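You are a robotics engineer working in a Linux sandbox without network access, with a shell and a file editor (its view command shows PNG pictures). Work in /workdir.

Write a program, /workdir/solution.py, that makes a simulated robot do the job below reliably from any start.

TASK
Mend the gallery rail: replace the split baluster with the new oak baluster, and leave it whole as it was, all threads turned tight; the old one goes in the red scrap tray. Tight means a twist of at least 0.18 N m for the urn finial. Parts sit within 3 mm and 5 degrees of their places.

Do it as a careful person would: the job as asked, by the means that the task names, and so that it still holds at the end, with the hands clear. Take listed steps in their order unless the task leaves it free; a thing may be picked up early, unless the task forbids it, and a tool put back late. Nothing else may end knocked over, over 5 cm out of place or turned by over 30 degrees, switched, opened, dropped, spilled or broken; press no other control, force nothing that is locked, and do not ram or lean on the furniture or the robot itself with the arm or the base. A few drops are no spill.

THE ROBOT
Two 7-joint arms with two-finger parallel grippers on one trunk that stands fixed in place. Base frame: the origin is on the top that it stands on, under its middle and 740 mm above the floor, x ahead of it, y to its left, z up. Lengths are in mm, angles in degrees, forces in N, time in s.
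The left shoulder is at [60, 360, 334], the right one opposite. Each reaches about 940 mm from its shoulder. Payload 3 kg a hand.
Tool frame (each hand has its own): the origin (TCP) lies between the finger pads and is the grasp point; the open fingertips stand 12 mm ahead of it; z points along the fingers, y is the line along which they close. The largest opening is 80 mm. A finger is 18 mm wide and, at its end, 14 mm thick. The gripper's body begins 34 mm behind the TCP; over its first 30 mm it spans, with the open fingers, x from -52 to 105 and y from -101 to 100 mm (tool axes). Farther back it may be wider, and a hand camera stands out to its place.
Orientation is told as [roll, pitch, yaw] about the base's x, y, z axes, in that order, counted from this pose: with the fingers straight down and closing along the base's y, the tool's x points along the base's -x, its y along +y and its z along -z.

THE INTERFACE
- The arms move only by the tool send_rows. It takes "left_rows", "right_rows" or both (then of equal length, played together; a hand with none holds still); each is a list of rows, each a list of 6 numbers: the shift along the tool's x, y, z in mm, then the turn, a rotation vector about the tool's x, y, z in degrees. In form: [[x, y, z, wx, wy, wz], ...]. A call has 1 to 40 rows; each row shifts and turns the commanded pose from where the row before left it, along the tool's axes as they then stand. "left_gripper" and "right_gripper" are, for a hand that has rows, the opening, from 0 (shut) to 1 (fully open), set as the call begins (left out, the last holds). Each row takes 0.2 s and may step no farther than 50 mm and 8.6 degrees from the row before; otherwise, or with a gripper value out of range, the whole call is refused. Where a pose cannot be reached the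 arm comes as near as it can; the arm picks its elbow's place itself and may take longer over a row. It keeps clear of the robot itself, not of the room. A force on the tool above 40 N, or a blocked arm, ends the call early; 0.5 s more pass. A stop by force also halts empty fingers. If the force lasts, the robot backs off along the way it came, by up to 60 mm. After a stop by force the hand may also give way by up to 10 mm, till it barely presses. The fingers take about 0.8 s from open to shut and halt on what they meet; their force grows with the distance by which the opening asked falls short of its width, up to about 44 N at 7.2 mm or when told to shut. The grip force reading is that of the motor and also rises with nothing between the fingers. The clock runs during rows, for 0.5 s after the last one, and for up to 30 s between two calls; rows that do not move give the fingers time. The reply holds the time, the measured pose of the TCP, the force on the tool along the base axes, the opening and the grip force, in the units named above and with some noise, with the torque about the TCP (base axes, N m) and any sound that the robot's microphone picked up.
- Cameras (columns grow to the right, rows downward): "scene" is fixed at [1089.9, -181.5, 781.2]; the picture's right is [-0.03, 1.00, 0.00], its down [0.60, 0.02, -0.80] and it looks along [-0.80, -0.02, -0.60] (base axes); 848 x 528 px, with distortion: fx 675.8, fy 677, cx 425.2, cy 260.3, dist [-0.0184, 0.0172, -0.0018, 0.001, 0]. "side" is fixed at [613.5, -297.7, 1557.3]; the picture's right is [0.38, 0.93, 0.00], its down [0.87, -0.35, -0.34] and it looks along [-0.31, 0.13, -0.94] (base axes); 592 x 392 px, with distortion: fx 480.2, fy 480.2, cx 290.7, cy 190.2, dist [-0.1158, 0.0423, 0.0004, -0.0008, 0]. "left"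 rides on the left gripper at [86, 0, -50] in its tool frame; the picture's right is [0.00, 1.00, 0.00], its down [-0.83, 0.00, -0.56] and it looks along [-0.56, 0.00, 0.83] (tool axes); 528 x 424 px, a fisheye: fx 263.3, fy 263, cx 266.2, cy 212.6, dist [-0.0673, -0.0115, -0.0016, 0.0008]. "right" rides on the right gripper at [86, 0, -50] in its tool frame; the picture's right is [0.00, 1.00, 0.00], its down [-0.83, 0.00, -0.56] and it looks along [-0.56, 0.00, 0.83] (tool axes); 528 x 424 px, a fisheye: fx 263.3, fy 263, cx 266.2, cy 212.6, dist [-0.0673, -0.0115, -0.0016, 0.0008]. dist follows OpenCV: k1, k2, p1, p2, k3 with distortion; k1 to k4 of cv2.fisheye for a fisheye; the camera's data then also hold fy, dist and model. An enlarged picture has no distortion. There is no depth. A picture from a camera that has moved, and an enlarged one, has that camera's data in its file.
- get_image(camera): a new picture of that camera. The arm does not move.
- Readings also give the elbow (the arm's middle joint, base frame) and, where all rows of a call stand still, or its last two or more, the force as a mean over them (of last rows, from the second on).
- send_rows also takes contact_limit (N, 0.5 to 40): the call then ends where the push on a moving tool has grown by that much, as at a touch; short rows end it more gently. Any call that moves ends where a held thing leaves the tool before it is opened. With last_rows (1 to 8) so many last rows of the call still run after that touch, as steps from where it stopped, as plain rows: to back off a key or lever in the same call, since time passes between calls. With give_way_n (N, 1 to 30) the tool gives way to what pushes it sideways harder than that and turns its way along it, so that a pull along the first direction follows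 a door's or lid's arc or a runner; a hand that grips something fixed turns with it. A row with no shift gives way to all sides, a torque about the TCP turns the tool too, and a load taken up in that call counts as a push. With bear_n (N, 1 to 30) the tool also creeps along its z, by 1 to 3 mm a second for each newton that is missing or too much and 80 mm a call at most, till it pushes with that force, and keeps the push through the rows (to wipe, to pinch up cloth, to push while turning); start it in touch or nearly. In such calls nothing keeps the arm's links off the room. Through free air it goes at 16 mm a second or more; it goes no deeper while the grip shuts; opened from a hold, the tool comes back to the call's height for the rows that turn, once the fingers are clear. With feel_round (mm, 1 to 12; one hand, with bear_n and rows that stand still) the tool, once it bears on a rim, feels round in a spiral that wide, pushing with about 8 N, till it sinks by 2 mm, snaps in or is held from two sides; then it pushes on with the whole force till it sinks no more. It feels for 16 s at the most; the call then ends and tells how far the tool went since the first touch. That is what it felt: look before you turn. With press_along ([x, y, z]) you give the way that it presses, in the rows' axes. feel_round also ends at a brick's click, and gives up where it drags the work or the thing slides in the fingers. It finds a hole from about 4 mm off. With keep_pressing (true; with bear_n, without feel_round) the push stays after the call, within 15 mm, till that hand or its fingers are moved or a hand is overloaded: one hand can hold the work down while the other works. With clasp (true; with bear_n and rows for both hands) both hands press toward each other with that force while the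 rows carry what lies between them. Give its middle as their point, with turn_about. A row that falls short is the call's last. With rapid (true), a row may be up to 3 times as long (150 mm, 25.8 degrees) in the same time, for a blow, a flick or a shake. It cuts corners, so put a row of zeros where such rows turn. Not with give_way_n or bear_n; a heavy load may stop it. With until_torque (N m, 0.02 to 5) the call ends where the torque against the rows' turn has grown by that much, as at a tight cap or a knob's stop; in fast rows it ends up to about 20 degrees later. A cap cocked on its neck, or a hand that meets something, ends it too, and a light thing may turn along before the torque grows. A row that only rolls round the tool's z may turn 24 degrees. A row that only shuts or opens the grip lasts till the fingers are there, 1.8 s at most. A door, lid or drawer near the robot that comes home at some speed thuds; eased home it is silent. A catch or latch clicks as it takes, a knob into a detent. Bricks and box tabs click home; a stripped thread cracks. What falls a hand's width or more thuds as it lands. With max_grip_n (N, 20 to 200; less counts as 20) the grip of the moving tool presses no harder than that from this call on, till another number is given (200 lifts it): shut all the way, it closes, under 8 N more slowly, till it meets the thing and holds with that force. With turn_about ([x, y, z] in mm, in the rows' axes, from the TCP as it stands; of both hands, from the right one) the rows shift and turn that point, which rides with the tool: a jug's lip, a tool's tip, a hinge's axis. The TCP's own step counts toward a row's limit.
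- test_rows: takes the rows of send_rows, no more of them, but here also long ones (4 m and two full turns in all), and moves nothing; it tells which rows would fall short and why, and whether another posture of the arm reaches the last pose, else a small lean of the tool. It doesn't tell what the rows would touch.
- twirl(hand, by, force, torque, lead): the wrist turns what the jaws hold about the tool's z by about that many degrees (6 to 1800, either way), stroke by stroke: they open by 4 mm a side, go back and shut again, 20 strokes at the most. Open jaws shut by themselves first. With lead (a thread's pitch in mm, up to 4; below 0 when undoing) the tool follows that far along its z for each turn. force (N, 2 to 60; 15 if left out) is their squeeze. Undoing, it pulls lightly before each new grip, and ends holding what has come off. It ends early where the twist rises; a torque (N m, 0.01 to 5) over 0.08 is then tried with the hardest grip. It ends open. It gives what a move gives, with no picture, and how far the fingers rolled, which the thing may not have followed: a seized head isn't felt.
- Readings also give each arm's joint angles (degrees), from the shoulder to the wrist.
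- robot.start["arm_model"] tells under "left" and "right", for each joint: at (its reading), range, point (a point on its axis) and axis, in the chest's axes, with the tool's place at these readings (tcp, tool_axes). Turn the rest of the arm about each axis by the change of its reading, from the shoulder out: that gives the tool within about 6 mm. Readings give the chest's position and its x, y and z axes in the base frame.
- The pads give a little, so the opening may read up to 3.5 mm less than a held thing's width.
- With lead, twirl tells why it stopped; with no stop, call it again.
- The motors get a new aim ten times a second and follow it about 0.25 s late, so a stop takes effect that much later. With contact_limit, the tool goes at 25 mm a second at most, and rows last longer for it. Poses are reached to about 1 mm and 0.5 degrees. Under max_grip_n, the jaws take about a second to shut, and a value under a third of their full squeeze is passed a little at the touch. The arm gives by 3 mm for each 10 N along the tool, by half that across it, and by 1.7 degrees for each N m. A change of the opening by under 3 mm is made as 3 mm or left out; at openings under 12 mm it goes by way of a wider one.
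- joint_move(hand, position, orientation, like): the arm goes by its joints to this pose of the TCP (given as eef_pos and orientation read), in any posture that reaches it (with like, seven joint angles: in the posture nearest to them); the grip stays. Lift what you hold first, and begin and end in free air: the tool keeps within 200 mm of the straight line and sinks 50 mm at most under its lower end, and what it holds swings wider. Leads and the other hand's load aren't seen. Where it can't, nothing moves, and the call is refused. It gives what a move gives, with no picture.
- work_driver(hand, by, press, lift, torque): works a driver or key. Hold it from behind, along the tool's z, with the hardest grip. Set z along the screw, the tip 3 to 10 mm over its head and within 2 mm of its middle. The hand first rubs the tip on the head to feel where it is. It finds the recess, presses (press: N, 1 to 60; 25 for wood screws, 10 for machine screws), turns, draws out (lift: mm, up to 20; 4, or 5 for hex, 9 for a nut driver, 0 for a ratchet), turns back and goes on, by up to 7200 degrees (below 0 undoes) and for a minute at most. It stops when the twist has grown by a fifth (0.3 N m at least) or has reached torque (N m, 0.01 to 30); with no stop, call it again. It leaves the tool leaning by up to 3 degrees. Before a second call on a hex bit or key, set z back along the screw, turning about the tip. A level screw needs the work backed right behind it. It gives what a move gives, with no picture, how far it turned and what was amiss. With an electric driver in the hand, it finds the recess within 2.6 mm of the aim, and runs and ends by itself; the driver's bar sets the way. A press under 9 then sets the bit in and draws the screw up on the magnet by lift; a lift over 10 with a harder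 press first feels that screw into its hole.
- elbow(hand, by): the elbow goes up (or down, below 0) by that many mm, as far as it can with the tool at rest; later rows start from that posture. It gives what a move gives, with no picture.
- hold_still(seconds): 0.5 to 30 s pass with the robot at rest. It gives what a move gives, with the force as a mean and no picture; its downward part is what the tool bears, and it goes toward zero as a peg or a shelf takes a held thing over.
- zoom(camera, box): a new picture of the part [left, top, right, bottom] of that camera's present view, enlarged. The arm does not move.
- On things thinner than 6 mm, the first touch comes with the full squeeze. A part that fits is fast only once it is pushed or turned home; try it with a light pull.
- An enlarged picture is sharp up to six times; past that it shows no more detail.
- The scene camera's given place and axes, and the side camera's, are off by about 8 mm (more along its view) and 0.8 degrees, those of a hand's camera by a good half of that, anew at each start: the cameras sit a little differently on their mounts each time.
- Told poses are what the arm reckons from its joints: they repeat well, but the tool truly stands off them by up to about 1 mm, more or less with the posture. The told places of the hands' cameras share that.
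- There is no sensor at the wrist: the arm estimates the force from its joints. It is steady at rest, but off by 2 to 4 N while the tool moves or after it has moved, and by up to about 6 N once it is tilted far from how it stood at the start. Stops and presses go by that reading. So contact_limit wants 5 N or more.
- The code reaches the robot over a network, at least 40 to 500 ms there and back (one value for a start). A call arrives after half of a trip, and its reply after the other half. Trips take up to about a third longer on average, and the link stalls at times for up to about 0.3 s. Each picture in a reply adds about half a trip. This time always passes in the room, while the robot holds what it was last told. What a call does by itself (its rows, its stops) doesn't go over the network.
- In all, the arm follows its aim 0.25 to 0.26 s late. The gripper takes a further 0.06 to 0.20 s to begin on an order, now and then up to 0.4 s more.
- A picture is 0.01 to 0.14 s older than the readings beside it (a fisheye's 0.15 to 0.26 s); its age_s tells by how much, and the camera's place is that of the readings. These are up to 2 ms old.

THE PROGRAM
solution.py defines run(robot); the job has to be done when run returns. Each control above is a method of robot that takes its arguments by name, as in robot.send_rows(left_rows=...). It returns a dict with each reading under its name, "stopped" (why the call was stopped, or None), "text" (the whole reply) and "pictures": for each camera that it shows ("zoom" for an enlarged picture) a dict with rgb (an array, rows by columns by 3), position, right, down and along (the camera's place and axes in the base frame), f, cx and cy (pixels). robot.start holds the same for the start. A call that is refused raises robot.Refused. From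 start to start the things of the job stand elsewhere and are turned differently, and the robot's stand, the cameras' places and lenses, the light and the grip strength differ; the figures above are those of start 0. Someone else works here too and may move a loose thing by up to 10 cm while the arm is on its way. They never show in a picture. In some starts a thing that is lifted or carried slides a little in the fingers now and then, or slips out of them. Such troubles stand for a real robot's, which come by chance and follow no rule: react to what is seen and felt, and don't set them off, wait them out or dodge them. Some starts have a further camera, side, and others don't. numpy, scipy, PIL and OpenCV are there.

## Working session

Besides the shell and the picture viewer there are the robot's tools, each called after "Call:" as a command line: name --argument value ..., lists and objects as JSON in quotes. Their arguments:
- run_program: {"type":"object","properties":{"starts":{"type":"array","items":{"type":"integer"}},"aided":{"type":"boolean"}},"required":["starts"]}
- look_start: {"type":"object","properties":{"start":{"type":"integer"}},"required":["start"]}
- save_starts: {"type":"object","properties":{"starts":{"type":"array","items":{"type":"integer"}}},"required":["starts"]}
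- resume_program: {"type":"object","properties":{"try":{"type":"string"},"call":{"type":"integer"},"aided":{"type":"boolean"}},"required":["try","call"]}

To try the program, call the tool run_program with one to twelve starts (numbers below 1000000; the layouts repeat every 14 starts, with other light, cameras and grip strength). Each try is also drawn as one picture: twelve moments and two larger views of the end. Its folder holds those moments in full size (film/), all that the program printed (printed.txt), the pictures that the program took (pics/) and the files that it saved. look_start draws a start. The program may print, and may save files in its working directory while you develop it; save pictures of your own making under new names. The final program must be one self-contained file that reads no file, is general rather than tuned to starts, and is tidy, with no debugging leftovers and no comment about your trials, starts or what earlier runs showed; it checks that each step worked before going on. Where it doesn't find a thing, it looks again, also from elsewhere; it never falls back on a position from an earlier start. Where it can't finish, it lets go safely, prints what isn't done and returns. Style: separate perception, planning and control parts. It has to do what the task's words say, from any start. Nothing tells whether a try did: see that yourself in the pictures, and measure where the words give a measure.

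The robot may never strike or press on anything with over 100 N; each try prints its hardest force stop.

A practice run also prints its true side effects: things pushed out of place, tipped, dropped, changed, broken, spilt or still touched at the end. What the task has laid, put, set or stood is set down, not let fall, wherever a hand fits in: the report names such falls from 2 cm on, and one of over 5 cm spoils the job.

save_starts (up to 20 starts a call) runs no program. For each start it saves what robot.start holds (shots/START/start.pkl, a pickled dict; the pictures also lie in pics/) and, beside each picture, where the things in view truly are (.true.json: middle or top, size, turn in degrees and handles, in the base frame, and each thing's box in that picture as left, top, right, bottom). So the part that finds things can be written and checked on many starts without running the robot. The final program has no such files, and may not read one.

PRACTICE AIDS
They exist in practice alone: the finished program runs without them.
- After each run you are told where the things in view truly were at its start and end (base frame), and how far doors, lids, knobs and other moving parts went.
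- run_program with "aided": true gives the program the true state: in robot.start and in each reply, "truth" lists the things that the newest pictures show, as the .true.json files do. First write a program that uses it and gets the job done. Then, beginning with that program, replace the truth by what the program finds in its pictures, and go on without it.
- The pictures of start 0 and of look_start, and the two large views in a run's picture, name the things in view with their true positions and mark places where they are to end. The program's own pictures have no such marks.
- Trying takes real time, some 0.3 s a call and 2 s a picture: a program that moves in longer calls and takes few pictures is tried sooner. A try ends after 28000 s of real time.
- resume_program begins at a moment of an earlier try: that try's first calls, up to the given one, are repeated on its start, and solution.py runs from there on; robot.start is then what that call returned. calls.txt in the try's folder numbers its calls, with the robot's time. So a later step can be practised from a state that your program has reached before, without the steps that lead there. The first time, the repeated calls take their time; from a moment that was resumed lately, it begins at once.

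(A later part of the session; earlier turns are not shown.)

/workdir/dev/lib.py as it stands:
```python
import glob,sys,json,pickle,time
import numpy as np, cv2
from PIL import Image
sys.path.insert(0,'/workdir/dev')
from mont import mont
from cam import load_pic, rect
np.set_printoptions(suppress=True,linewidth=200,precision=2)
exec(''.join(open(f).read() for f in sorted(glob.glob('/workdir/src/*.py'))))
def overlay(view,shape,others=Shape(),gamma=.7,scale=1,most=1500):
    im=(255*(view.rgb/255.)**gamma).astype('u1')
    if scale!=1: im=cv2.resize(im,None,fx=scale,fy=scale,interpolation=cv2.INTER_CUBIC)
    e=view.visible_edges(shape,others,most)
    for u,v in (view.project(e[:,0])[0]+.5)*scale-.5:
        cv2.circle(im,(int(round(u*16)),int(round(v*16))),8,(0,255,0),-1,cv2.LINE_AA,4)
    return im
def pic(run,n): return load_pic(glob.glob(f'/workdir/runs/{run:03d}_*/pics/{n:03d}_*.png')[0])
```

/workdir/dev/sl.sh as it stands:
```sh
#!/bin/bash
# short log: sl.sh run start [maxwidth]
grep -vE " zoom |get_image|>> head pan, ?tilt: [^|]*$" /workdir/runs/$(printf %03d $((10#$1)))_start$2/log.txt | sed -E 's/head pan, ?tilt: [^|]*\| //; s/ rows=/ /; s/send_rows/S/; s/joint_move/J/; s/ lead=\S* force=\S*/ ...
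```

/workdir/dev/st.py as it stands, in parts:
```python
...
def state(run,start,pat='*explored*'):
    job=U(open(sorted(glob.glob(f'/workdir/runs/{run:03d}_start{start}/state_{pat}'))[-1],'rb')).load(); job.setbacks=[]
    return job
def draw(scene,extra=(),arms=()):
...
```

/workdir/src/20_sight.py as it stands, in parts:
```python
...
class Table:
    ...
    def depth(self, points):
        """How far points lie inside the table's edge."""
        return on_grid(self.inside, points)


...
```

```bash
cd /workdir; dev/sl.sh 31 39 175 > /tmp/l; n=$(grep -n "Step: fit the top rail" /tmp/l | head -1 | cut -d: -f1); sed -n "$((n-16)),$((n+75))p" /tmp/l | grep -v "S . 1:\[0,0,0,0,0,0\] p" | grep -v " J "
```

```text
 TRUTH mortised[200,-60,187]/84/0
 fit121 sight d=[ 0.29 -0.13 -0.14 -0.04 0.02 0.08] at=[199.26 -60.02 179.93] yaw=83.81 m=0.71 n=379
 fit122 sight d=[-0.42 0.17 0.31 -0. -0.01 -0.12] at=[199.39 -60.46 179.61] yaw=83.93 m=0.76 n=797
 HELD sub rail change [-0.13 0.05 0.28 -0.05 0.02 -0.04] vs nominal [-0.25 0.03 -0.31 -0.14 -0.19 -0.03] at [199.39 -60.46 179.61]
#459 843s S l 17:[-0.1,0.1,34,0,0,0] cl=6 p=[199.8,-59.8,163.6] o=[0.1,0.1,-96.1] F=[-0.7,-0.2,0.4] M=[-0.14,-0.11,-0.2] w=39.9/24.9
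 >> stopped in row 17 (left hand): touch
 TRUTH mortised[200,-59,157]/84/0
 fit123 sight d=[ 0.53 -0.27 -0.13 0.07 0.19 0.1 ] at=[199.63 -59.48 150.04] yaw=83.83 m=0.69 n=379
 fit124 sight d=[-0.41 0.1 0.11 -0.14 -0.16 -0.13] at=[199.72 -59.94 149.93] yaw=83.96 m=0.77 n=796
 HELD sub rail change [ 0.03 -0.06 -0.02 -0.07 0.03 -0.03] vs nominal [-0.22 -0.03 -0.33 -0.21 -0.16 -0.06] at [199.72 -59.94 149.93]
#465 850s S l 1:[0,0,0,0,0,0] gripper=0.8 p=[199.7,-59.7,163.5] o=[0.1,0.2,-96.1] F=[-0.3,-0.2,0.3] M=[0.04,-0.17,-0.25] w=63.9/0.0
#466 850s S l 9:[0,0,-45,0,0,0] cl=15 p=[199.2,-59.4,208.7] o=[0.1,0.2,-96.1] F=[0.8,-0.6,-1.5] M=[0,-0.02,-0.22] w=63.9/0.0
 fit125 confirm d=[ 0.56 0.49 0.02 0. -0. -0.03] at=[199.27 -59.41 149.7 ] yaw=83.90 m=0.66 n=502
=== SAVED 468 fit-the-top-rail
### 851s cpu=184 Step: fit the top rail
 PLAN top rail right scores -0.2 -0.4 to [199.7 -60.02 172.68] yaw 84 cpu 2
 fit126 sight d=[-1.9 -0.95 0.57 -0.06 0.12 0.01] at=[200.42 -61.95 0.25] yaw=83.94 m=0.81 n=391
 fit127 sight d=[ 0.34 1.35 -0.43 0.25 0.13 0.07] at=[199.12 -61.47 -0.18] yaw=84.01 m=0.65 n=818
 fit128 sight d=[-1.46 -0.49 0.01 -0. 0.02 0.12] at=[ 369.52 -130.94 -0.01] yaw=89.92 m=0.86 n=205
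 fit129 sight d=[0.7 0.55 0.06 0. 0.01 0.04] at=[ 368.97 -130.24 0.05] yaw=89.96 m=0.85 n=558
#486 865s S r 6:[-69.3,0,105.3,0.1,0.1,-0.3] p=[369,-120.8,59.1] o=[-0.1,12,90] F=[-1,0.2,0.1] M=[0.01,-0.21,-0.05] w=73.9/0.1
 fit130 confirm d=[ 0.05 -0.75 0.04 -0. 0.01 0.05] at=[ 369.72 -130.19 0.09] yaw=90.01 m=0.89 n=190
#489 867s S r 9:[0,0,45,0,0,0] cl=9 p=[368.7,-130.3,15.4] o=[-0.1,11.9,90] F=[-1.1,0.9,1.3] M=[-0.1,-0.11,0.12] w=73.9/0.1
#490 868s S r 2:[0,0,0,0,0,0] max_grip_n=200 gripper=0.0 p=[368.7,-130.3,15.5] o=[-0.1,11.9,90] F=[-1.2,1,1.1] M=[0.02,-0.1,0.12] w=50.9/24.7
#491 871s S r 16:[16.7,-0.1,-78.2,0,0,0] cl=15 p=[369,-129.8,95.6] o=[-0.1,12,90] F=[-1.7,0.7,-4.5] M=[-0.22,-0.14,-0.03] w=50.9/24.7
 TRUTH moldedto[369,-128,89]/90/0
 fit131 sight d=[ 0.08 -0.45 -0.37 0.06 0.01 0.16] at=[ 369.5 -129.77 80.63] yaw=89.87 m=0.91 n=157
 fit132 sight d=[ 0.04 0.2 -0.21 -0.03 -0.06 -0.05] at=[ 369.29 -129.75 80.84] yaw=89.92 m=0.92 n=218
 HELD top rail change [ 0.3 -0.15 -0.44 0.03 0.05 0.11] vs nominal [ 0.25 -0.15 -0.6 0.03 0.24 0.11] at [ 369.29 -129.75 80.84]
 TRUTH moldedto[200,-58,228]/84/0
 fit133 sight d=[-0.03 -0.53 0.55 0.1 0.23 0.03] at=[200.24 -60.45 218.5 ] yaw=83.73 m=0.92 n=157
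 fit134 sight d=[ 0.07 0.14 -0.33 -0.03 -0.09 -0.01] at=[200.1 -60.4 218.84] yaw=83.74 m=0.92 n=214
 HELD top rail change [ 0.02 -0.29 0.32 0.08 0.14 0.01] vs nominal [ 0.27 -0.44 -0.29 0.11 0.37 0.12] at [200.1 -60.4 218.84]
#503 881s S r 1:[0.5,0.2,0.2,-0.4,-0,-0.3] p=[199.7,-60.1,234.4] o=[0.3,12,83.9] F=[-0.9,1.6,-2.1] M=[-0.05,-0.15,0.04] w=50.9/25.0
#504 882s S r 5:[-5.1,-0.1,24.5,0,0,0] cl=9 p=[199.7,-60.9,209.3] o=[0.3,12,84.4] F=[-0.4,1.2,-1.9] M=[-0.15,-0.03,-0.02] w=50.9/24.7
#505 883s S r 3:[-0.2,0.2,0.1,-0,-0.1,0.1] p=[199,-61.3,208.5] o=[0.6,11.9,84.1] F=[0,0.5,-1.9] M=[0.03,0.07,0] w=50.9/24.8
#506 883s S r 3:[-0.4,-0.1,-0.3,0.1,-0,-0] p=[199.1,-60.7,209.3] o=[0.5,11.9,84.2] F=[-1.3,0.7,-1.5] M=[0.1,-0.08,-0.03] w=50.9/25.4
#507 884s S r 7:[-2.7,-0.1,12.7,0,0,0] cl=6 p=[198.8,-60.1,204.4] o=[0.5,11.9,84.3] F=[-1,0.8,-1.6] M=[-0.01,0.08,0] w=50.9/24.9
 >> stopped in row 5 (right hand): touch
#509 886s S r 9:[-1.7,-0,8.2,0,0,0] cl=7 p=[199.8,-60.3,204.6] o=[0.5,11.9,84.3] F=[-1,0.6,-2.8] M=[-0.09,0.03,0.01] w=50.9/25.5
 >> stopped in row 3 (right hand): touch
 TRUTH moldedto[200,-58,199]/84/1
 fit135 sight d=[-0.01 0.05 0.17 -0.02 0.11 0.03] at=[200.06 -60.65 189.27] yaw=84.07 m=0.92 n=156
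 fit136 sight d=[ 0.06 0.13 -0.3 -0.03 -0.13 0.01] at=[199.93 -60.6 189.57] yaw=84.06 m=0.92 n=218
 HELD top rail change [ 0.12 0.16 -0.01 -0.14 -0.02 0.03] vs nominal [ 0.39 -0.28 -0.3 -0.03 0.35 0.16] at [199.93 -60.6 189.57]
#514 890s S r 6:[6.3,0.6,-28.7,0.1,-0,0.1] cl=15 p=[199,-61.2,233.9] o=[0.4,11.9,84.3] F=[-2.1,-0.1,-2.8] M=[-0.04,-0.24,0.06] w=50.9/24.9
 TRUTH moldedto[200,-59,228]/84/1
 fit137 sight d=[ 0.02 -0.35 0.34 0.07 0.16 0.03] at=[199.48 -61.77 218.45] yaw=84.05 m=0.92 n=156
 fit138 sight d=[ 0.06 0.13 -0.32 -0.02 -0.14 -0.01] at=[199.35 -61.71 218.77] yaw=84.05 m=0.92 n=216
 HELD top rail change [ 0.13 -0.11 -0.17 0.06 0.02 -0.08] vs nominal [ 0.52 -0.39 -0.47 0.03 0.37 0.08] at [199.35 -61.71 218.77]
#519 894s S r 1:[-0.6,-0.2,-0.1,0.1,-0,0.1] p=[198.6,-60.2,234.1] o=[-0.1,11.7,84.2] F=[-2.1,0.5,-2.4] M=[-0.09,-0.18,0.01] w=50.9/25.6
#520 895s S r 5:[-5.1,-0.1,24.5,0,0,0] cl=9 p=[199.1,-60.4,208.5] o=[0,11.7,84.2] F=[-0.8,1.4,-0.9] M=[-0.06,0.09,0] w=50.9/25.2
#521 895s S r 3:[-0.1,-0.1,-0.1,-0.1,0.1,0] p=[199,-60.3,208.4] o=[0.1,12.1,83.7] F=[-0.4,2.2,-2.2] M=[-0.32,0.06,0.04] w=50.9/24.7
#522 896s S r 3:[-0,-0.2,-0.2,-0,-0.1,-0.2] p=[199.3,-60.4,208.7] o=[0.4,11.9,84.1] F=[-1.2,2,-1.7] M=[-0.08,-0.08,0] w=50.9/25.0
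#523 897s S r 7:[-2.7,-0.1,12.7,0,0,0] cl=6 p=[199.1,-60.7,203.6] o=[0.4,12,84.1] F=[-1.5,0.5,-2.5] M=[-0.09,-0.05,0.06] w=50.9/24.5
 >> stopped in row 4 (right hand): touch
#525 899s S r 8:[-1.6,-0,7.7,0,0,0] cl=7 p=[199,-60.7,203.8] o=[0.4,11.9,84.1] F=[-1.7,1.6,-3.9] M=[-0.13,-0.01,-0.09] w=50.9/24.8
 >> stopped in row 3 (right hand): touch
 TRUTH moldedto[200,-58,198]/84/0
 fit139 sight d=[-0.02 0.02 0.2 -0.01 0.2 0.03] at=[199.21 -61.28 188.67] yaw=83.92 m=0.92 n=155
 fit140 sight d=[ 0.08 0.13 -0.38 -0.03 -0.12 0.01] at=[199.08 -61.23 189.06] yaw=83.91 m=0.92 n=219
 HELD top rail change [ 0.36 0.03 -0.23 -0.04 -0.02 0.03] vs nominal [ 0.88 -0.36 -0.7 -0. 0.36 0.11] at [199.08 -61.23 189.06]
#530 903s S r 6:[5.8,-0.3,-29.4,0.2,-0,-0] cl=15 p=[199.2,-59.9,233.4] o=[0.4,11.9,84.1] F=[-1,1.2,-2.6] M=[-0.11,-0.03,-0.06] w=50.9/25.1
 TRUTH moldedto[200,-58,228]/84/1
 fit141 sight d=[-0.06 -0.23 0.55 0.04 0.03 0.05] at=[199.61 -60.79 218.21] yaw=83.87 m=0.92 n=157
 fit142 sight d=[ 0.06 0.13 -0.3 -0.02 -0.12 -0.01] at=[199.48 -60.74 218.51] yaw=83.87 m=0.92 n=218
 HELD top rail change [ 0.1 -0.01 0.28 0.01 -0.09 0.04] vs nominal [ 0.98 -0.37 -0.42 0.01 0.26 0.15] at [199.48 -60.74 218.51]
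```

```bash
cd /workdir; ls runs/031_start39/ | grep -v fit | head -30; ls runs/031_start39/pics | sed -n '1,6p'; grep -E "MOUNT" runs/031_start39/log.txt; sed -n "$((n+75)),\$p" /tmp/l | grep -E "^###|PLAN|stopped in row|HELD top|TRUTH|n=[5-9][0-9][0-9]" | sed -n '/fit the top rail/,$p' | cut -c1-150 | sed 's/change.*vs//' | awk 'NR>18' | head -70
```

```text
calls.txt
film
film.png
log.txt
pics
printed.txt
solution.py
state_0062_explored.pkl
state_0136_take-off-the-finial.pkl
state_0245_take-off-the-top-rail.pkl
state_0280_take-off-the-sub-rail.pkl
state_0325_scrap-the-split-baluster.pkl
state_0547_put-the-top-rail-aside.pkl
state_0651_put-the-top-rail-aside.pkl
state_0710_put-the-top-rail-aside.pkl
state_0764_put-the-top-rail-aside.pkl
state_0825_put-the-top-rail-aside.pkl
state_0881_put-the-top-rail-aside.pkl
state_0934_put-the-top-rail-aside.pkl
000_left.json
000_left.png
000_right.json
000_right.png
000_scene.json
000_scene.png
   MOUNT [ 0.05 -0.24 -2.28 -0.05  0.41 -0.32] frame [199.14 -58.48   0.03   0.02  -0.    83.95]
   MOUNT [ 3.22 -0.12 -5.72 -0.16  0.15 -0.33] frame [199.75 -60.67   0.03  -0.14   0.07  84.09]
 TRUTH moldedto[200,-58,228]/84/1
 HELD top rail  nominal [ 0.98 -0.37 -0.42 0.01 0.26 0.15] at [199.48 -60.74 218.51]
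 >> stopped in row 5 (right hand): touch
 >> stopped in row 4 (right hand): touch
 TRUTH moldedto[200,-58,199]/84/0
 HELD top rail  nominal [ 1.04 -0.5 -0.19 0.06 0.45 0.14] at [199.74 -61.08 189.5 ]
### 917s cpu=190 Setback: the top rail does not go into its place
### 917s cpu=190 Step: put the top rail aside
 TRUTH moldedto[330,-108,89]/85/0
 HELD top rail  nominal [ 1.07 -0.14 -0.58 -0.05 0.39 0.1 ] at [ 329.38 -110.4 80.78]
 >> stopped in row 7 (right hand): touch
 TRUTH moldedto[330,-108,9]/85/0
### 934s cpu=193 Step: fit the top rail
 PLAN top rail right scores -0.6 -0.4 to [199.79 -60.83 172.82] yaw 84 cpu 3
 fit149 sight d=[ 0.56 0.3 0.08 -0.15 -0.01 0.09] at=[201.43 -60.67 0.78] yaw=84.01 m=0.69 n=817
 fit151 sight d=[ 0.71 0.65 0.1 -0. -0.03 0.07] at=[ 330.98 -109.11 0.12] yaw=84.96 m=0.81 n=556
 TRUTH moldedto[331,-107,90]/85/0
 HELD top rail  nominal [ 0.61 -0.31 -1.03 0.04 0.25 0.04] at [ 330.79 -108.65 81.43]
 HELD top rail  nominal [ 0.42 -0.31 -0.6 0.04 0.37 0.04] at [200.02 -61.22 219.67]
 >> stopped in row 5 (right hand): touch
 >> stopped in row 4 (right hand): touch
 TRUTH galleryb[200,-59,95]/84/0 moldedto[201,-58,198]/84/0
 TRUTH moldedto[201,-57,198]/84/0
 HELD top rail  nominal [ 0.85 -0.53 -0.84 0.04 0.18 0.04] at [201.44 -60.28 189.7 ]
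 HELD top rail  nominal [ 0.4 -0.66 -0.72 -0.44 0.31 -0.08] at [200.52 -60.41 219.29]
 >> stopped in row 5 (right hand): touch
 >> stopped in row 4 (right hand): touch
 TRUTH oakbalus[200,-59,90]/84/0
 HELD top rail  nominal [ 0.89 -0.59 -0.7 -0.37 0.33 0.06] at [200.66 -60.48 189.58]
 TRUTH moldedto[200,-58,229]/84/1
 HELD top rail  nominal [ 0.78 -0.26 -0.75 -0.42 0.22 0.02] at [200.84 -60.29 219.79]
 >> stopped in row 5 (right hand): touch
 >> stopped in row 3 (right hand): touch
 TRUTH moldedto[200,-58,198]/84/1
 HELD top rail  nominal [ 0.79 -0.5 -0.56 -0.39 0.37 0.02] at [201. -60.09 189.42]
### 1009s cpu=201 Setback: the top rail does not go into its place
### 1009s cpu=201 Step: put the top rail aside
 TRUTH moldedto[201,-57,229]/84/1
 HELD top rail  nominal [ 0.87 -0.71 -0.88 -0.36 0.42 0.01] at [201.5 -59.41 220.25]
 >> stopped in row 5 (right hand): touch
 >> stopped in row 4 (right hand): touch
 HELD top rail  nominal [ 0.9 -0.34 -0.67 -0.44 0.42 0.05] at [200.59 -60.44 189.55]
 TRUTH moldedto[200,-57,228]/84/0
 HELD top rail  nominal [ 1.04 -0.24 -0.84 -0.45 0.44 0.03] at [200.28 -59.69 219.13]
 >> stopped in row 5 (right hand): touch
 >> stopped in row 2 (right hand): touch
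 HELD top rail  nominal [ 1. -0.55 -0.89 -0.4 0.51 0.09] at [200.96 -60.68 189.98]
 TRUTH moldedto[201,-57,228]/84/0
 HELD top rail  nominal [ 1.1 -0.22 -0.95 -0.42 0.56 -0.01] at [201.65 -60.12 219.65]
 >> stopped in row 5 (right hand): touch
 >> stopped in row 3 (right hand): touch
 TRUTH moldedto[200,-57,199]/84/0
 HELD top rail  nominal [ 1.13 -0.16 -0.61 -0.45 0.66 0.06] at [200.86 -60.04 190.13]
### 1059s cpu=203 Setback: the top rail does not go into its place
### 1059s cpu=203 Step: put the top rail aside
 TRUTH moldedto[201,-58,229]/84/0
 HELD top rail  nominal [ 1.16 -0.34 -0.54 -0.49 0.63 -0.01] at [201.65 -60.4 219.86]
 >> stopped in row 5 (right hand): touch
 >> stopped in row 4 (right hand): touch
 HELD top rail  nominal [ 1.3 -0.19 -0.76 -0.52 0.56 -0.01] at [200.85 -60.4 190.11]
 HELD top rail  nominal [ 1.23 -0.4 -0.87 -0.6 0.52 0.02] at [200.87 -59.72 219.7 ]
 >> stopped in row 5 (right hand): touch
 >> stopped in row 4 (right hand): touch
 TRUTH moldedto[200,-57,199]/84/1
 HELD top rail  nominal [ 1.23 -0.4 -0.85 -0.6 0.94 0.05] at [200.65 -60.02 190.28]
 HELD top rail  nominal [ 1.04 -0.65 -0.95 -0.69 0.92 -0. ] at [201.11 -59.72 219.35]
 >> stopped in row 4 (right hand): touch
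 >> stopped in row 4 (right hand): touch
 HELD top rail  nominal [ 1.04 -0.72 -0.82 -0.68 0.93 0.03] at [201.04 -60.59 189.72]
### 1100s cpu=206 Setback: the top rail does not go into its place
```

```bash
cd /workdir; dev/sl.sh 31 40 175 > /tmp/l; for n in $(grep -n ">> .*held thing left" /tmp/l | cut -d: -f1); do sed -n "$((n-9)),$((n+3))p" /tmp/l| grep -v "fit[0-9]"; echo; done; for f in runs/0[123]*/log.txt; do grep -H -B1 -E ">> .*held thing left" $f | grep -v ">>" | sed -E 's/log.txt-#([0-9]+) [0-9]+s/\1/; s/ t=[0-9.]+//; s/ o=.*//; s/runs.//' | cut -c1-130; grep -B400 -E ">> .*held thing left" $f | grep "###.*Step" | tail -1 | sed 's/.*Step/      /'; done 2>/dev/null | grep -v '^--'
```

```text
#345 684s S l 2:[0,0,0,0,0,0] max_grip_n=200 gripper=0.0 p=[258.9,36.1,146.2] o=[-0.6,-55,131.9] F=[-0.6,0.9,-0.6] M=[0.12,-0.05,0.2] w=21.4/32.0
#346 685s S l 6:[-21.4,-0,-14.8,0,0,0] cl=15 p=[259.3,35.6,172.2] o=[-0.4,-55.5,131.8] F=[-0.1,2.1,-1.9] M=[0.08,-0.05,0.32] w=21.4/32.0
#347 687s S l 16:[10.4,0,-78,0,0,0] cl=15 p=[305.1,-16.7,208.1] o=[-0.5,-55.3,131.9] F=[-0.5,2.2,-0.5] M=[-0.09,0.1,0.21] w=21.4/31.8
#348 688s S l 1:[0,0,0,0,0,0] p=[305.1,-16.7,208.2] o=[-0.5,-55.3,131.9] F=[-0.5,2.1,-0.4] M=[-0.09,0.1,0.21] w=21.4/32.0
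 TRUTH splitbal[299,-11,152]/41/1
 HELD split baluster change [-0.62 -0.68 0.08 -0.47 -0.06 0.65] vs nominal [-0.27 -0.67 0.24 -0.48 0.01 0.65] at [299.74 -11.37 80.74]
#352 692s J l p=[341.9,-1.2,196.7] o=[-22.7,-45.1,167.3] F=[-1,1.8,-0.1] M=[0.08,-0.07,0.08] w=0.0/25.6 q=[46,26,4,105,4,99,-153] dq=10
 >> stopped (left hand): the held thing left the tool
 TROUBLE the left arm was stopped: stopped (left hand): the held thing left the tool
### 692s cpu=157 Setback: the left arm was stopped: stopped (left hand): the held thing left the tool
#353 692s S l 1:[0,0,0,0,0,0] gripper=0.3875 p=[341.3,-1.8,196.4] o=[-22.6,-45.2,167.1] F=[-1.7,1,-0.5] M=[0.19,-0.1,0.02] w=30.8/0.2

#673 955s S l 9:[0,0,45,0,0,0] cl=9 p=[370.2,569.2,29.6] o=[0.1,0.1,-31.1] F=[-0.5,0.7,0.6] M=[-0.27,-0.06,-0.07] w=56.2/0.1
#674 955s S l 2:[0,0,0,0,0,0] max_grip_n=200 gripper=0.0 p=[370.2,569.1,29.6] o=[0.1,0.1,-31.1] F=[-0.6,0.8,0.9] M=[-0.29,-0.08,-0.07] w=33.9/32.2
#675 957s S l 16:[0.1,0.1,-80,0,0,0] cl=15 p=[370.2,569.5,110.3] o=[0.1,0.1,-31.1] F=[-1.2,1.2,-1.7] M=[-0.13,-0.15,-0.1] w=33.9/31.7
#676 957s S l 1:[0,0,0,0,0,0] p=[370.2,569.6,110.1] o=[0.1,0.1,-31.1] F=[-1.1,1.2,-2] M=[-0.14,-0.16,-0.1] w=33.9/32.4
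 HELD finial change [ 0.27 -0.37 0.01 -0.2 -0.26 0.06] vs nominal [ 0.27 -0.37 -0.5 -0.2 -0.3 0.06] at [369.95 569.5 80.6 ]
#679 960s J l p=[453,565.5,234.2] o=[13.9,9.1,-49.4] F=[-0.5,1.1,-1.1] M=[-0.16,-0.1,-0.07] w=33.9/31.7 q=[35,-25,-61,149,-53,44,-37] dq=2
#680 961s J l p=[515.4,465.8,275.6] o=[12.4,21.6,-72.7] F=[0.3,1.1,-0.3] M=[0.09,-0.06,0.1] w=0.0/24.9 q=[16,-13,-23,144,-40,47,-54] dq=1
 >> heard: thud,thud | stopped (left hand): the held thing left the tool
 TROUBLE the left arm was stopped: stopped (left hand): the held thing left the tool
### 961s cpu=220 Setback: the left arm was stopped: stopped (left hand): the held thing left the tool
#681 962s S l 1:[0,0,0,0,0,0] gripper=0.7 p=[515.4,465.8,275.6] o=[12.4,21.6,-72.7] F=[0.3,1,-0.2] M=[0.08,-0.06,0.09] w=55.8/0.0

023_start8/214 joint_move l  p=[448.2,230.9,222.5]
      : take off the finial
025_start5/646 send_rows l rows=16:[16.4, -0.0, -78.3, 0.0, 0.0, 0.0] contact_limit=15 p=[421.0,399.0,57.8]
      : fit the top rail
025_start8/248 joint_move r  p=[422.9,61.6,242.8]
      : take off the finial
026_start17/1310 send_rows l rows=3:[0.0, 0.0, 0.0, 0.0, 0.0, -36.0] gripper=0.0 p=[172.0,-277.6,218.6]
      : take off the finial
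026_start18/440 joint_move l  p=[460.0,9.4,111.2]
      : scrap the split baluster
026_start24/320 send_rows r rows=2:[-6.8, -0.2, 32.8, -0.1, 0.1, 0.2] p=[250.0,260.4,62.9]
      : take off the top rail
026_start27/377 joint_move l  p=[491.9,27.9,96.2]
      : scrap the split baluster
029_start27/1121 joint_move l  p=[216.8,-162.3,273.2]
      : take off the finial
030_start32/483 send_rows r rows=16:[45.8, -0.0, -65.6, 0.0, 0.0, 0.0] contact_limit=15 p=[412.6,-148.3,87.1]
      : fit the new baluster
031_start35/408 joint_move r  p=[352.7,45.2,207.0]
031_start35/665 send_rows l rows=16:[-0.0, 0.0, -80.0, 0.0, 0.0, 0.0] contact_limit=15 p=[150.7,-221.0,74.8]
      : fit the finial
031_start37/499 send_rows r rows=16:[16.7, -0.1, -78.2, 0.0, 0.0, 0.0] contact_limit=15 p=[260.3,259.4,113.3]
      : fit the sub rail
031_start40/352 joint_move l  p=[341.9,-1.2,196.7]
031_start40/680 joint_move l  p=[515.4,465.8,275.6]
      : fit the finial
```

```bash
cd /workdir; for a in "023_start8 214" "025_start8 248" "029_start27 1121" "031_start35 665" "031_start40 680" "031_start35 408" "031_start40 352" "026_start18 440"; do set -- $a; echo "== $a"; awk -v k="#$(($2-2)) " 'index($0,k)==1{f=1} f' runs/$1/log.txt | head -150 | grep -E "^#($(($2-1))|$2) |TRUTH" | head -5| sed -E 's/ F=.*//; s/^#[0-9]+ [0-9]+s //' | cut -c1-160; done; grep -h "PLAN finial" runs/03[01]*/log.txt | grep " 28\.\]" | awk '{print $8,$9,$10,$11}' | tr -d '[]' | awk '{printf "%d,%d ", $1,$2} NR%2==0{printf "| "}'
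```

```text
== 023_start8 214
joint_move l  t=659.4 p=[413.1,158.6,241.9] o=[0.4,0.5,-155.1]
joint_move l  t=660.9 p=[448.2,230.9,222.5] o=[1.7,-0.7,-143.7]
     TRUTH oakbalus[518,96,11]/37/90 urnfinia[372,-5,18]/49/90
== 025_start8 248
     TRUTH urnfinia[381,104,246]/78/0
zoom r box=[181, 224, 347, 390]
joint_move r  t=496.6 p=[422.9,61.6,242.8] o=[0.3,0.2,114.4]
     TRUTH urnfinia[418,60,28]/97/0
     TRUTH moldedto[266,-17,228]/46/0
== 029_start27 1121
joint_move l  t=2130.4 p=[62.7,-189.5,247.5] o=[1.1,1.3,-72.3]
joint_move l  t=2132.2 p=[216.8,-162.3,273.2] o=[2.2,1.6,-44.6]
     TRUTH urnfinia[-220,-128,-722]/88/90
== 031_start35 665
send_rows l rows=2:[0.0, 0.0, 0.0, 0.0, 0.0, 0.0] max_grip_n=200 gripper=0.0 t=933.5 p=[150.3,-220.2,30.3] o=[0.0,0.2,-119.8]
send_rows l rows=16:[-0.0, 0.0, -80.0, 0.0, 0.0, 0.0] contact_limit=15 t=935.7 p=[150.7,-221.0,74.8] o=[0.0,0.2,-119.8]
     TRUTH urnfinia[151,-221,28]/83/0
     TRUTH urnfinia[151,-221,108]/83/1
     TRUTH urnfinia[146,-67,246]/130/1
== 031_start40 680
joint_move l  t=1084.3 p=[453.0,565.5,234.2] o=[13.9,9.1,-49.4]
joint_move l  t=1086.4 p=[515.4,465.8,275.6] o=[12.4,21.6,-72.7]
     TRUTH urnfinia[1620,417,-722]/-50/90
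== 031_start35 408
joint_move r  t=662.2 p=[370.1,41.7,192.9] o=[30.1,-44.4,100.2]
joint_move r  t=663.8 p=[352.7,45.2,207.0] o=[1.4,-55.1,135.2]
     TRUTH oakbalus[292,-48,11]/-1/90
     TRUTH oakbalus[293,-47,91]/137/90
     TRUTH oakbalus[349,50,150]/-43/0
== 031_start40 352
zoom l box=[172, 184, 362, 374]
joint_move l  t=655.5 p=[341.9,-1.2,196.7] o=[-22.7,-45.1,167.3]
     TRUTH urnfinia[342,-71,28]/92/0 splitbal[319,-70,11]/-9/90
== 026_start18 440
joint_move l  t=691.8 p=[402.7,-17.9,138.0] o=[-39.7,11.3,-114.1]
joint_move l  t=693.6 p=[460.0,9.4,111.2] o=[-17.0,27.5,-74.1]
     TRUTH splitbal[427,43,29]/29/77
     TRUTH oakbalus[380,-102,92]/34/90
     TRUTH oakbalus[232,-66,152]/-121/1
250,-260 460,310 | 630,140 200,80 | 350,-80 240,-570 | 310,-100 380,-40 | 260,-260 630,140 | 270,-180 100,170 | 260,-200 630,210 | 150,-220 380,540 | 430,450 390,-90 | 260,-230 480,310 | 250,-250 630,150 | 50,-130 70,170 | 370,570 340,-70 | 260,-230 630,150 | 
```

```bash
cd /workdir/dev; cat > /tmp/t.py <<'E'
from st import *
ims=[]
for run,start in [(30,s) for s in range(28,35)]+[(31,s) for s in range(35,42)]:
    j=state(run,start,'*scrap*'); im=draw(j.scene)[::-1,::-1].copy()
    im=im[40:540]
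    d=[int(j.scene.table.depth(f.middle)) for f in j.scene.finials]
    cv2.putText(im,f'{start} {d}',(10,30),0,1,(255,255,255),2); ims.append(cv2.resize(im,None,fx=.62,fy=.62,interpolation=cv2.INTER_AREA))
ims+=[ims[0]*0]*2
cv2.imwrite('/tmp/a.png',np.vstack([np.hstack(ims[i:i+4]) for i in range(0,16,4)])[...,::-1])
E
PYTHONPATH=.:$PYTHONPATH python3 /tmp/t.py
```

```text
(no output)
```

View /tmp/a.png

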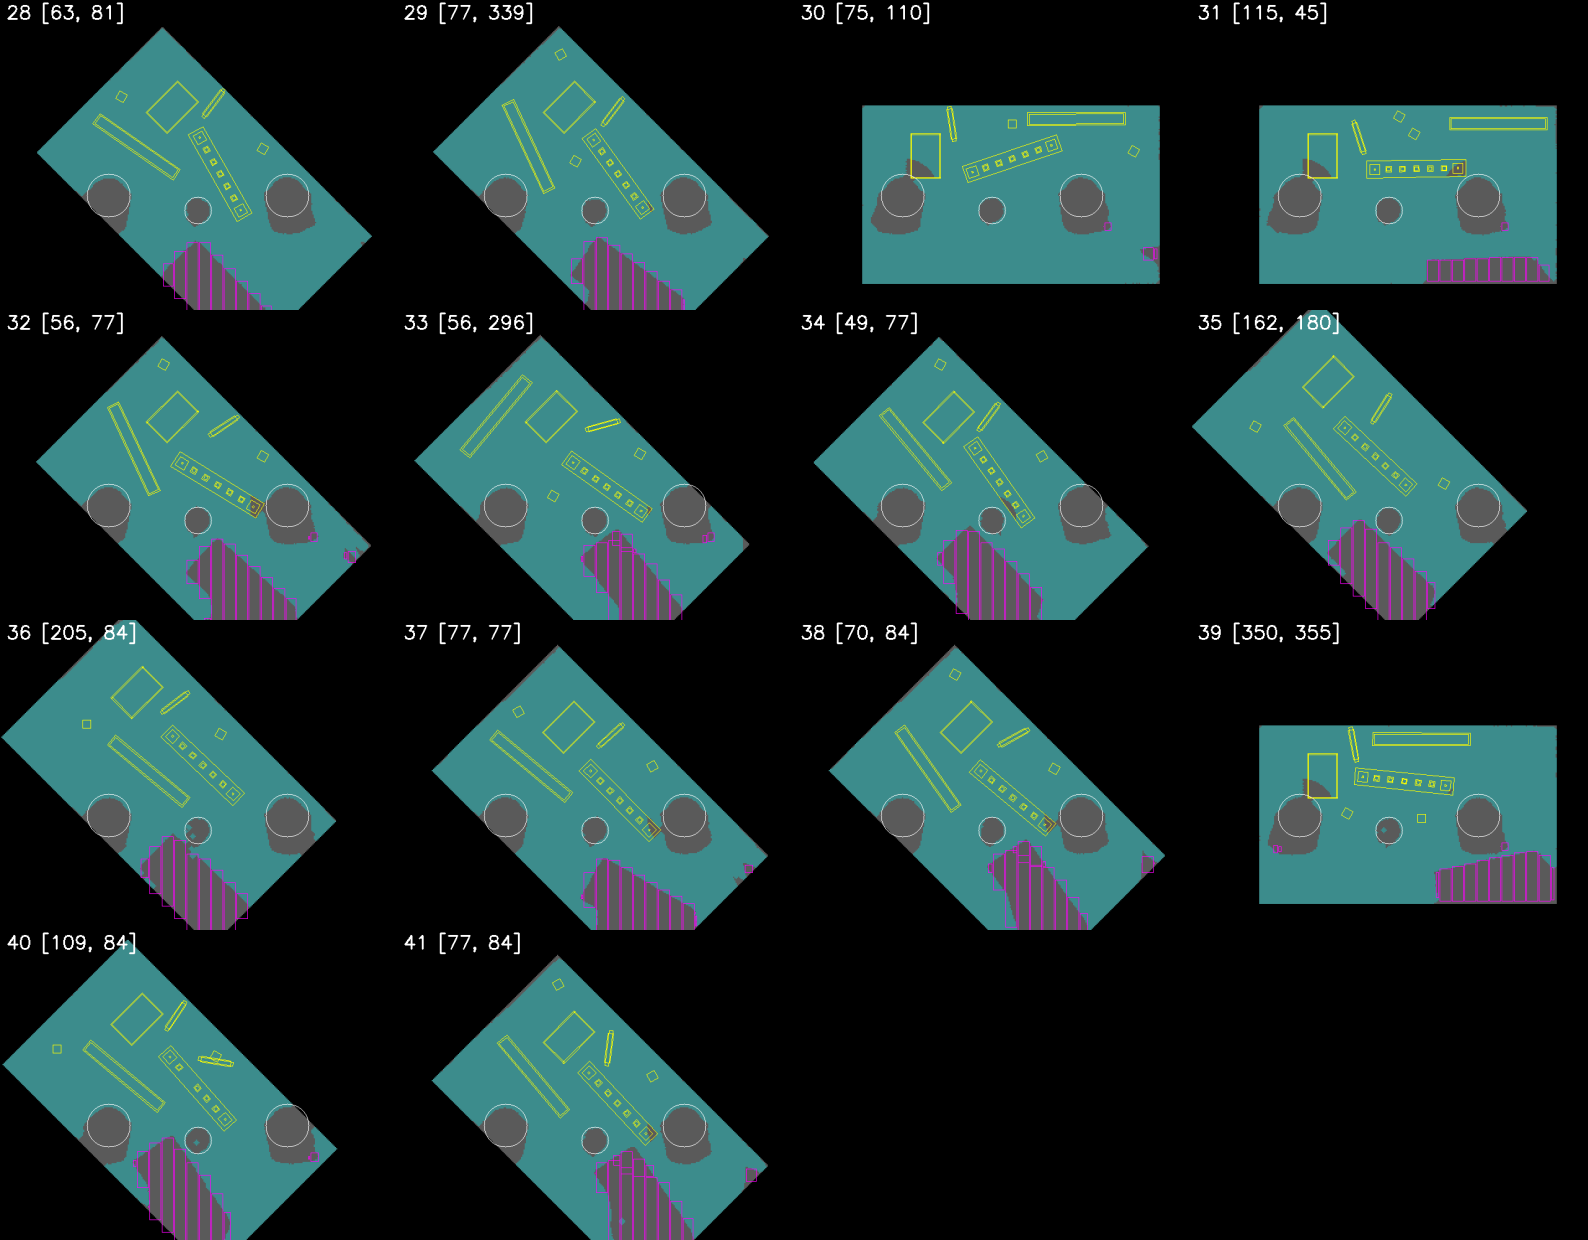

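```bash
cd /workdir; dev/sl.sh 31 41 150 > /tmp/l; n=$(grep -n "shut on nothing" /tmp/l | head -1 | cut -d: -f1); m=$(grep -n "Step: fit the finial" /tmp/l | head -1 | cut -d: -f1); sed -n "$m,$((n+3))p" /tmp/l | grep -E "PLAN|twirl|test_rows| J |stud_foot|TRUTH" | sed 's/torque=0.3//; s/ w=.*//' | awk 'NR<16 || NR%3==0' ; sed -n "$((n-9)),$((n+3))p" /tmp/l; grep -o "galleryb[^ ]*" /tmp/l | tr '\n' ' '; sed -n "$n,\$p" /tmp/l | grep -E "twirl|###|rolled" | sed 's/torque=0.3//; s/ w=.*//' | head -40
```

```text
 PLAN finial left scores -0.8 -0.3 to [ 28.12 -203.79 210.1 ] yaw 139 cpu 6
#566 854s J r p=[100.9,-15.5,392.9] o=[4.5,2.8,72.4] F=[0.5,-1.3,-1] M=[0.29,0.02,-0.19]
#567 855s J r p=[43.1,-41.1,566.8] o=[0.7,-6.4,97.8] F=[0.9,-1.4,-0.1] M=[0.23,-0.06,-0.16]
#568 855s J r p=[29,-42.7,645.8] o=[-4,-11.5,113.5] F=[-0.1,0.7,3.6] M=[-0.14,-0.11,-0.23]
#569 855s J r p=[31.4,-66.8,808.4] o=[-19.9,-17.6,145] F=[0.2,0.3,1.2] M=[-0.04,0.06,-0.17]
#570 856s J r p=[33.1,-78.4,850.4] o=[-24.8,-18.6,151.7] F=[0.7,0.6,2.3] M=[-0.08,0.17,-0.31]
#571 856s J r p=[14.7,-95.9,881.3] o=[-26.5,-21.3,153.1] F=[0,-0.5,2.3] M=[0.15,0.09,-0.23]
#572 856s J r p=[0.8,-103.5,900.7] o=[-27.2,-24.3,154.2] F=[1.2,-1.3,1] M=[0.23,0.12,-0.08]
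#573 857s J r p=[7.7,-101.3,900.3] o=[-27,-24.8,152.6] F=[-0.6,-0.5,1.5] M=[-0.06,0.02,-0.18]
#574 857s J r p=[7.8,-101.4,900.4] o=[-27,-24.8,152.6] F=[0.7,0.3,3.2] M=[-0.24,0.06,-0.19]
#575 857s J l p=[274,-30.4,797.3] o=[17.1,-22.2,-114.4] F=[1.4,-1.5,0.3] M=[0.2,0.15,0.17]
#576 858s J l p=[294.7,-171.9,641.4] o=[8.2,-20.1,-118.3] F=[1.2,-0.9,1] M=[0.06,0.18,0.14]
#577 858s J l p=[282.6,-257.9,453.4] o=[0.9,-16.2,-119.5] F=[1.6,-0.1,1.2] M=[0.07,0.2,-0.03]
#578 858s J l p=[262.1,-275.9,263.1] o=[-2,-10,-119.7] F=[1.2,0.4,0.6] M=[-0.07,0.13,-0.04]
#579 859s J l p=[259.4,-230.4,100.2] o=[0.2,-0.2,-119.9] F=[1.1,-1.3,1] M=[0.18,0.14,0.03]
#594 872s J l p=[250.1,-179.8,199.7] o=[-2.5,5.2,-45.3] F=[0.8,-0.2,0.4] M=[0.22,0.1,0.04]
 TRUTH urnfinia[28,-204,246]/158/1
#605 879s test_rows l 12:[0,0,34.7,0,0,44]
#619 909s twirl l by=72.0  p=[28.8,-204.1,217.1] o=[0.1,-0.2,-52.9] F=[0.3,-1,1.3] M=[0.01,0.21,0.09]
#628 934s twirl l by=72.0  p=[27.2,-203.6,216.5] o=[0,-0.1,-52.9] F=[0.1,-0.6,1.2] M=[0.06,0.18,-0.03]
#637 959s twirl l by=72.0  p=[26.6,-204,215.7] o=[0.2,-0.6,-52.8] F=[1.8,-2.1,0.4] M=[0.16,0.24,0.16]
#646 983s twirl l by=72.0  p=[27,-203.7,215.5] o=[-0.4,0.2,-53] F=[1,-0.4,1] M=[0.05,0.23,-0.11]
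#655 1008s twirl l by=72.0  p=[26.6,-203.5,213.8] o=[-0.1,-0.2,-53.1] F=[1.6,-1.4,-0.6] M=[0.15,0.34,-0.05]
#664 1037s twirl l by=72.0  p=[26.6,-202.9,213.1] o=[0.7,-0.2,-52.8] F=[1.1,-0.8,0.2] M=[0.05,0.24,0.03]
#673 1066s twirl l by=72.0  p=[26.8,-203,213] o=[-0.1,-0.2,-53.2] F=[0.4,-1.1,2] M=[0.21,0.24,0]
#682 1096s twirl l by=72.0  p=[26.1,-202.9,212] o=[-0.2,-0.1,-52.8] F=[2.5,-2.4,0.9] M=[0.27,0.41,0.11]
#691 1129s twirl l by=72.0  p=[26.4,-203,211.9] o=[0.3,-0.1,-52.7] F=[1.7,-1.6,1.5] M=[0.13,0.23,-0.02]
#700 1160s twirl l by=72.0  p=[26.9,-203,211.4] o=[0.1,0.2,-57.6] F=[1,-1.1,-0.4] M=[0.01,0.27,0.05]
#811 1256s twirl l by=72.0  p=[31.4,-206,209.3] o=[0,0.1,-47.1] F=[1.7,0,1.7] M=[-0.04,0.4,0.05]
#803 1244s S l 1:[0,0,0,0,0,0] p=[29.1,-206.5,211.8] o=[0,0.2,-67] F=[-4.3,-3.9,2.1] M=[0.14,0.07,0.15] w=32.6/19.7
#804 1245s S l 1:[0,0,0,0,0,2] p=[29.1,-205.9,211.8] o=[-0.1,0.1,-68.9] F=[-3.6,-4.8,1.6] M=[0.13,0.01,0.09] w=32.1/20.7
#805 1246s S l 1:[0,0,0,0,0,0] p=[29.1,-205.9,211.8] o=[-0.1,0.1,-68.9] F=[-3.5,-4.8,1.7] M=[0.13,-0.04,0.07] w=31.9/20.2
#806 1246s S l 1:[0,0,0,0,0,2] p=[28.9,-206.5,211.8] o=[-0.1,0.1,-70.8] F=[-1.2,-4.4,1.4] M=[-0.05,0.11,0.23] w=31.6/19.2
#807 1247s S l 1:[0,0,0,0,0,0] p=[29,-206.3,211.8] o=[-0.2,0,-70.8] F=[-2.7,-5,1.4] M=[0,0.03,0.22] w=31.5/18.7
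#808 1248s S l 1:[0,0,0,0,0,0] gripper=0.7 p=[29,-206.4,211.8] o=[-0.1,0.1,-70.8] F=[0,-1.2,1.4] M=[-0.03,0.13,0.1] w=56.4/0.0
#809 1248s S l 2:[0,0,0,0,0,-30] p=[30,-205.7,212.3] o=[-0.1,0.1,-40.6] F=[1.3,-0.8,1.6] M=[0.04,0.25,0.13] w=56.4/0.0
#810 1248s S l 1:[1,-0.8,0.2,-0.1,-0.1,0.1] p=[28.9,-205.6,212.4] o=[-0.1,0.1,-41] F=[1.5,-0.7,1.6] M=[0.08,0.14,0.12] w=56.4/0.0
#811 1256s twirl l by=72.0 torque=0.3 p=[31.4,-206,209.3] o=[0,0.1,-47.1] F=[1.7,0,1.7] M=[-0.04,0.4,0.05] w=0.0/27.7
 >> fingers rolled: 1.0 | strokes: 1 | stopped: the grip shut on nothing
 TROUBLE the left hand was stopped: the grip shut on nothing
### 1256s cpu=173 Setback: the left hand was stopped: the grip shut on nothing
#812 1257s S l 1:[0,0,0,0,0,0] gripper=0.7 p=[31.3,-206,209.2] o=[0,0.1,-47.1] F=[1.3,0.2,1.7] M=[-0.06,0.39,0.04] w=56.1/0.1
galleryb[151,-89,95]/43/0 galleryb[150,-89,95]/43/0 galleryb[143,-80,95]/40/0 galleryb[143,-80,95]/39/0  >> fingers rolled: 1.0 | strokes: 1 | stopped: the grip shut on nothing
### 1256s cpu=173 Setback: the left hand was stopped: the grip shut on nothing
### 1258s cpu=173 Step: find the finial
### 1266s cpu=176 Step: tighten the finial
### 1276s cpu=182 Setback: the gallery base is not where it was
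### 1276s cpu=182 Step: find the gallery base
### 1295s cpu=191 Step: tighten the finial
#870 1318s twirl l by=150.0  p=[13.9,-187.6,211.2] o=[0,-0.3,-35.6] F=[1.9,-0.9,0.7] M=[0.08,0.47,-0.03]
 >> fingers rolled: 0.0 | strokes: 2 | stopped: the twist at the wrist rose to the torque asked for
### 1346s cpu=198 Step: fit the finial
#957 1389s twirl l by=150.0  p=[272.4,27.3,217.9] o=[0.2,-0.2,-95.5] F=[1.2,0.8,0.6] M=[-0.14,0.29,0.06]
 >> fingers rolled: 150.0 | strokes: 2
#960 1396s twirl l by=150.0  p=[272.5,27.2,217.8] o=[0,-0.1,-95.6] F=[0.4,-1.1,0.4] M=[0.01,0.21,0.06]
 >> fingers rolled: 150.0 | strokes: 2
#963 1401s twirl l by=150.0  p=[272.4,26.6,217] o=[-0.2,0,-95.6] F=[1.5,-1.5,0.9] M=[0.07,0.46,0.09]
 >> fingers rolled: 150.0 | strokes: 2
#966 1407s twirl l by=150.0  p=[272.4,27,216.3] o=[0,0.1,-95.7] F=[0.7,-1.3,0.7] M=[0.05,0.28,0.17]
 >> fingers rolled: 150.0 | strokes: 2
#969 1415s twirl l by=150.0  p=[272.6,27.4,217.2] o=[-0.1,0,-95.7] F=[1.6,-1,0.3] M=[0.1,0.21,0.21]
 >> fingers rolled: 150.0 | strokes: 2
#972 1421s twirl l by=150.0  p=[272.1,26.9,215.8] o=[0,0,-95.7] F=[1.6,-0.1,0.8] M=[-0.09,0.38,0.1]
 >> fingers rolled: 150.0 | strokes: 2
#975 1427s twirl l by=150.0  p=[272.4,26.7,215] o=[-0.2,0,-95.5] F=[0.5,-1.5,0] M=[0.12,0.2,0.12]
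 >> fingers rolled: 150.0 | strokes: 2
#978 1433s twirl l by=150.0  p=[272.4,27,214.5] o=[-0.1,0,-95.8] F=[1.8,-0.5,-0.6] M=[0.01,0.22,0.03]
 >> fingers rolled: 150.0 | strokes: 2
#981 1440s twirl l by=150.0  p=[272.4,27,214.9] o=[-0.1,0,-95.4] F=[1.5,-1.8,0.7] M=[0.13,0.34,0.06]
 >> fingers rolled: 150.0 | strokes: 2
#984 1447s twirl l by=150.0  p=[272.4,26.5,214.3] o=[0,0.1,-96] F=[0.1,-0.4,-0.3] M=[0.04,0.21,0.03]
 >> fingers rolled: 150.0 | strokes: 2
#987 1453s twirl l by=150.0  p=[272.4,27,213.7] o=[0,0,-95.5] F=[0.7,-0.5,1] M=[0.18,0.37,0.21]
 >> fingers rolled: 150.0 | strokes: 2
#990 1460s twirl l by=150.0  p=[272.6,27.2,212.5] o=[-0.3,0,-95.4] F=[1.5,-0.9,1.3] M=[0.09,0.31,0.15]
 >> fingers rolled: 150.0 | strokes: 2
#993 1467s twirl l by=150.0  p=[272.4,26.9,212.4] o=[0.1,-0.1,-95.7] F=[1.1,-1,1.5] M=[0.06,0.33,0.12]
 >> fingers rolled: 150.0 | strokes: 2
#996 1473s twirl l by=150.0  p=[272.5,26.2,211.8] o=[0.2,0.1,-95.7] F=[1.6,0,1.5] M=[0.02,0.24,0.25]
 >> fingers rolled: 150.0 | strokes: 2
#999 1481s twirl l by=150.0  p=[272.8,27.1,211.8] o=[0,0,40.7] F=[0.9,-2.3,0.6] M=[0.08,0.25,0.14]
 >> fingers rolled: 31.0 | strokes: 2 | stopped: the twist at the wrist rose to the torque asked for
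```

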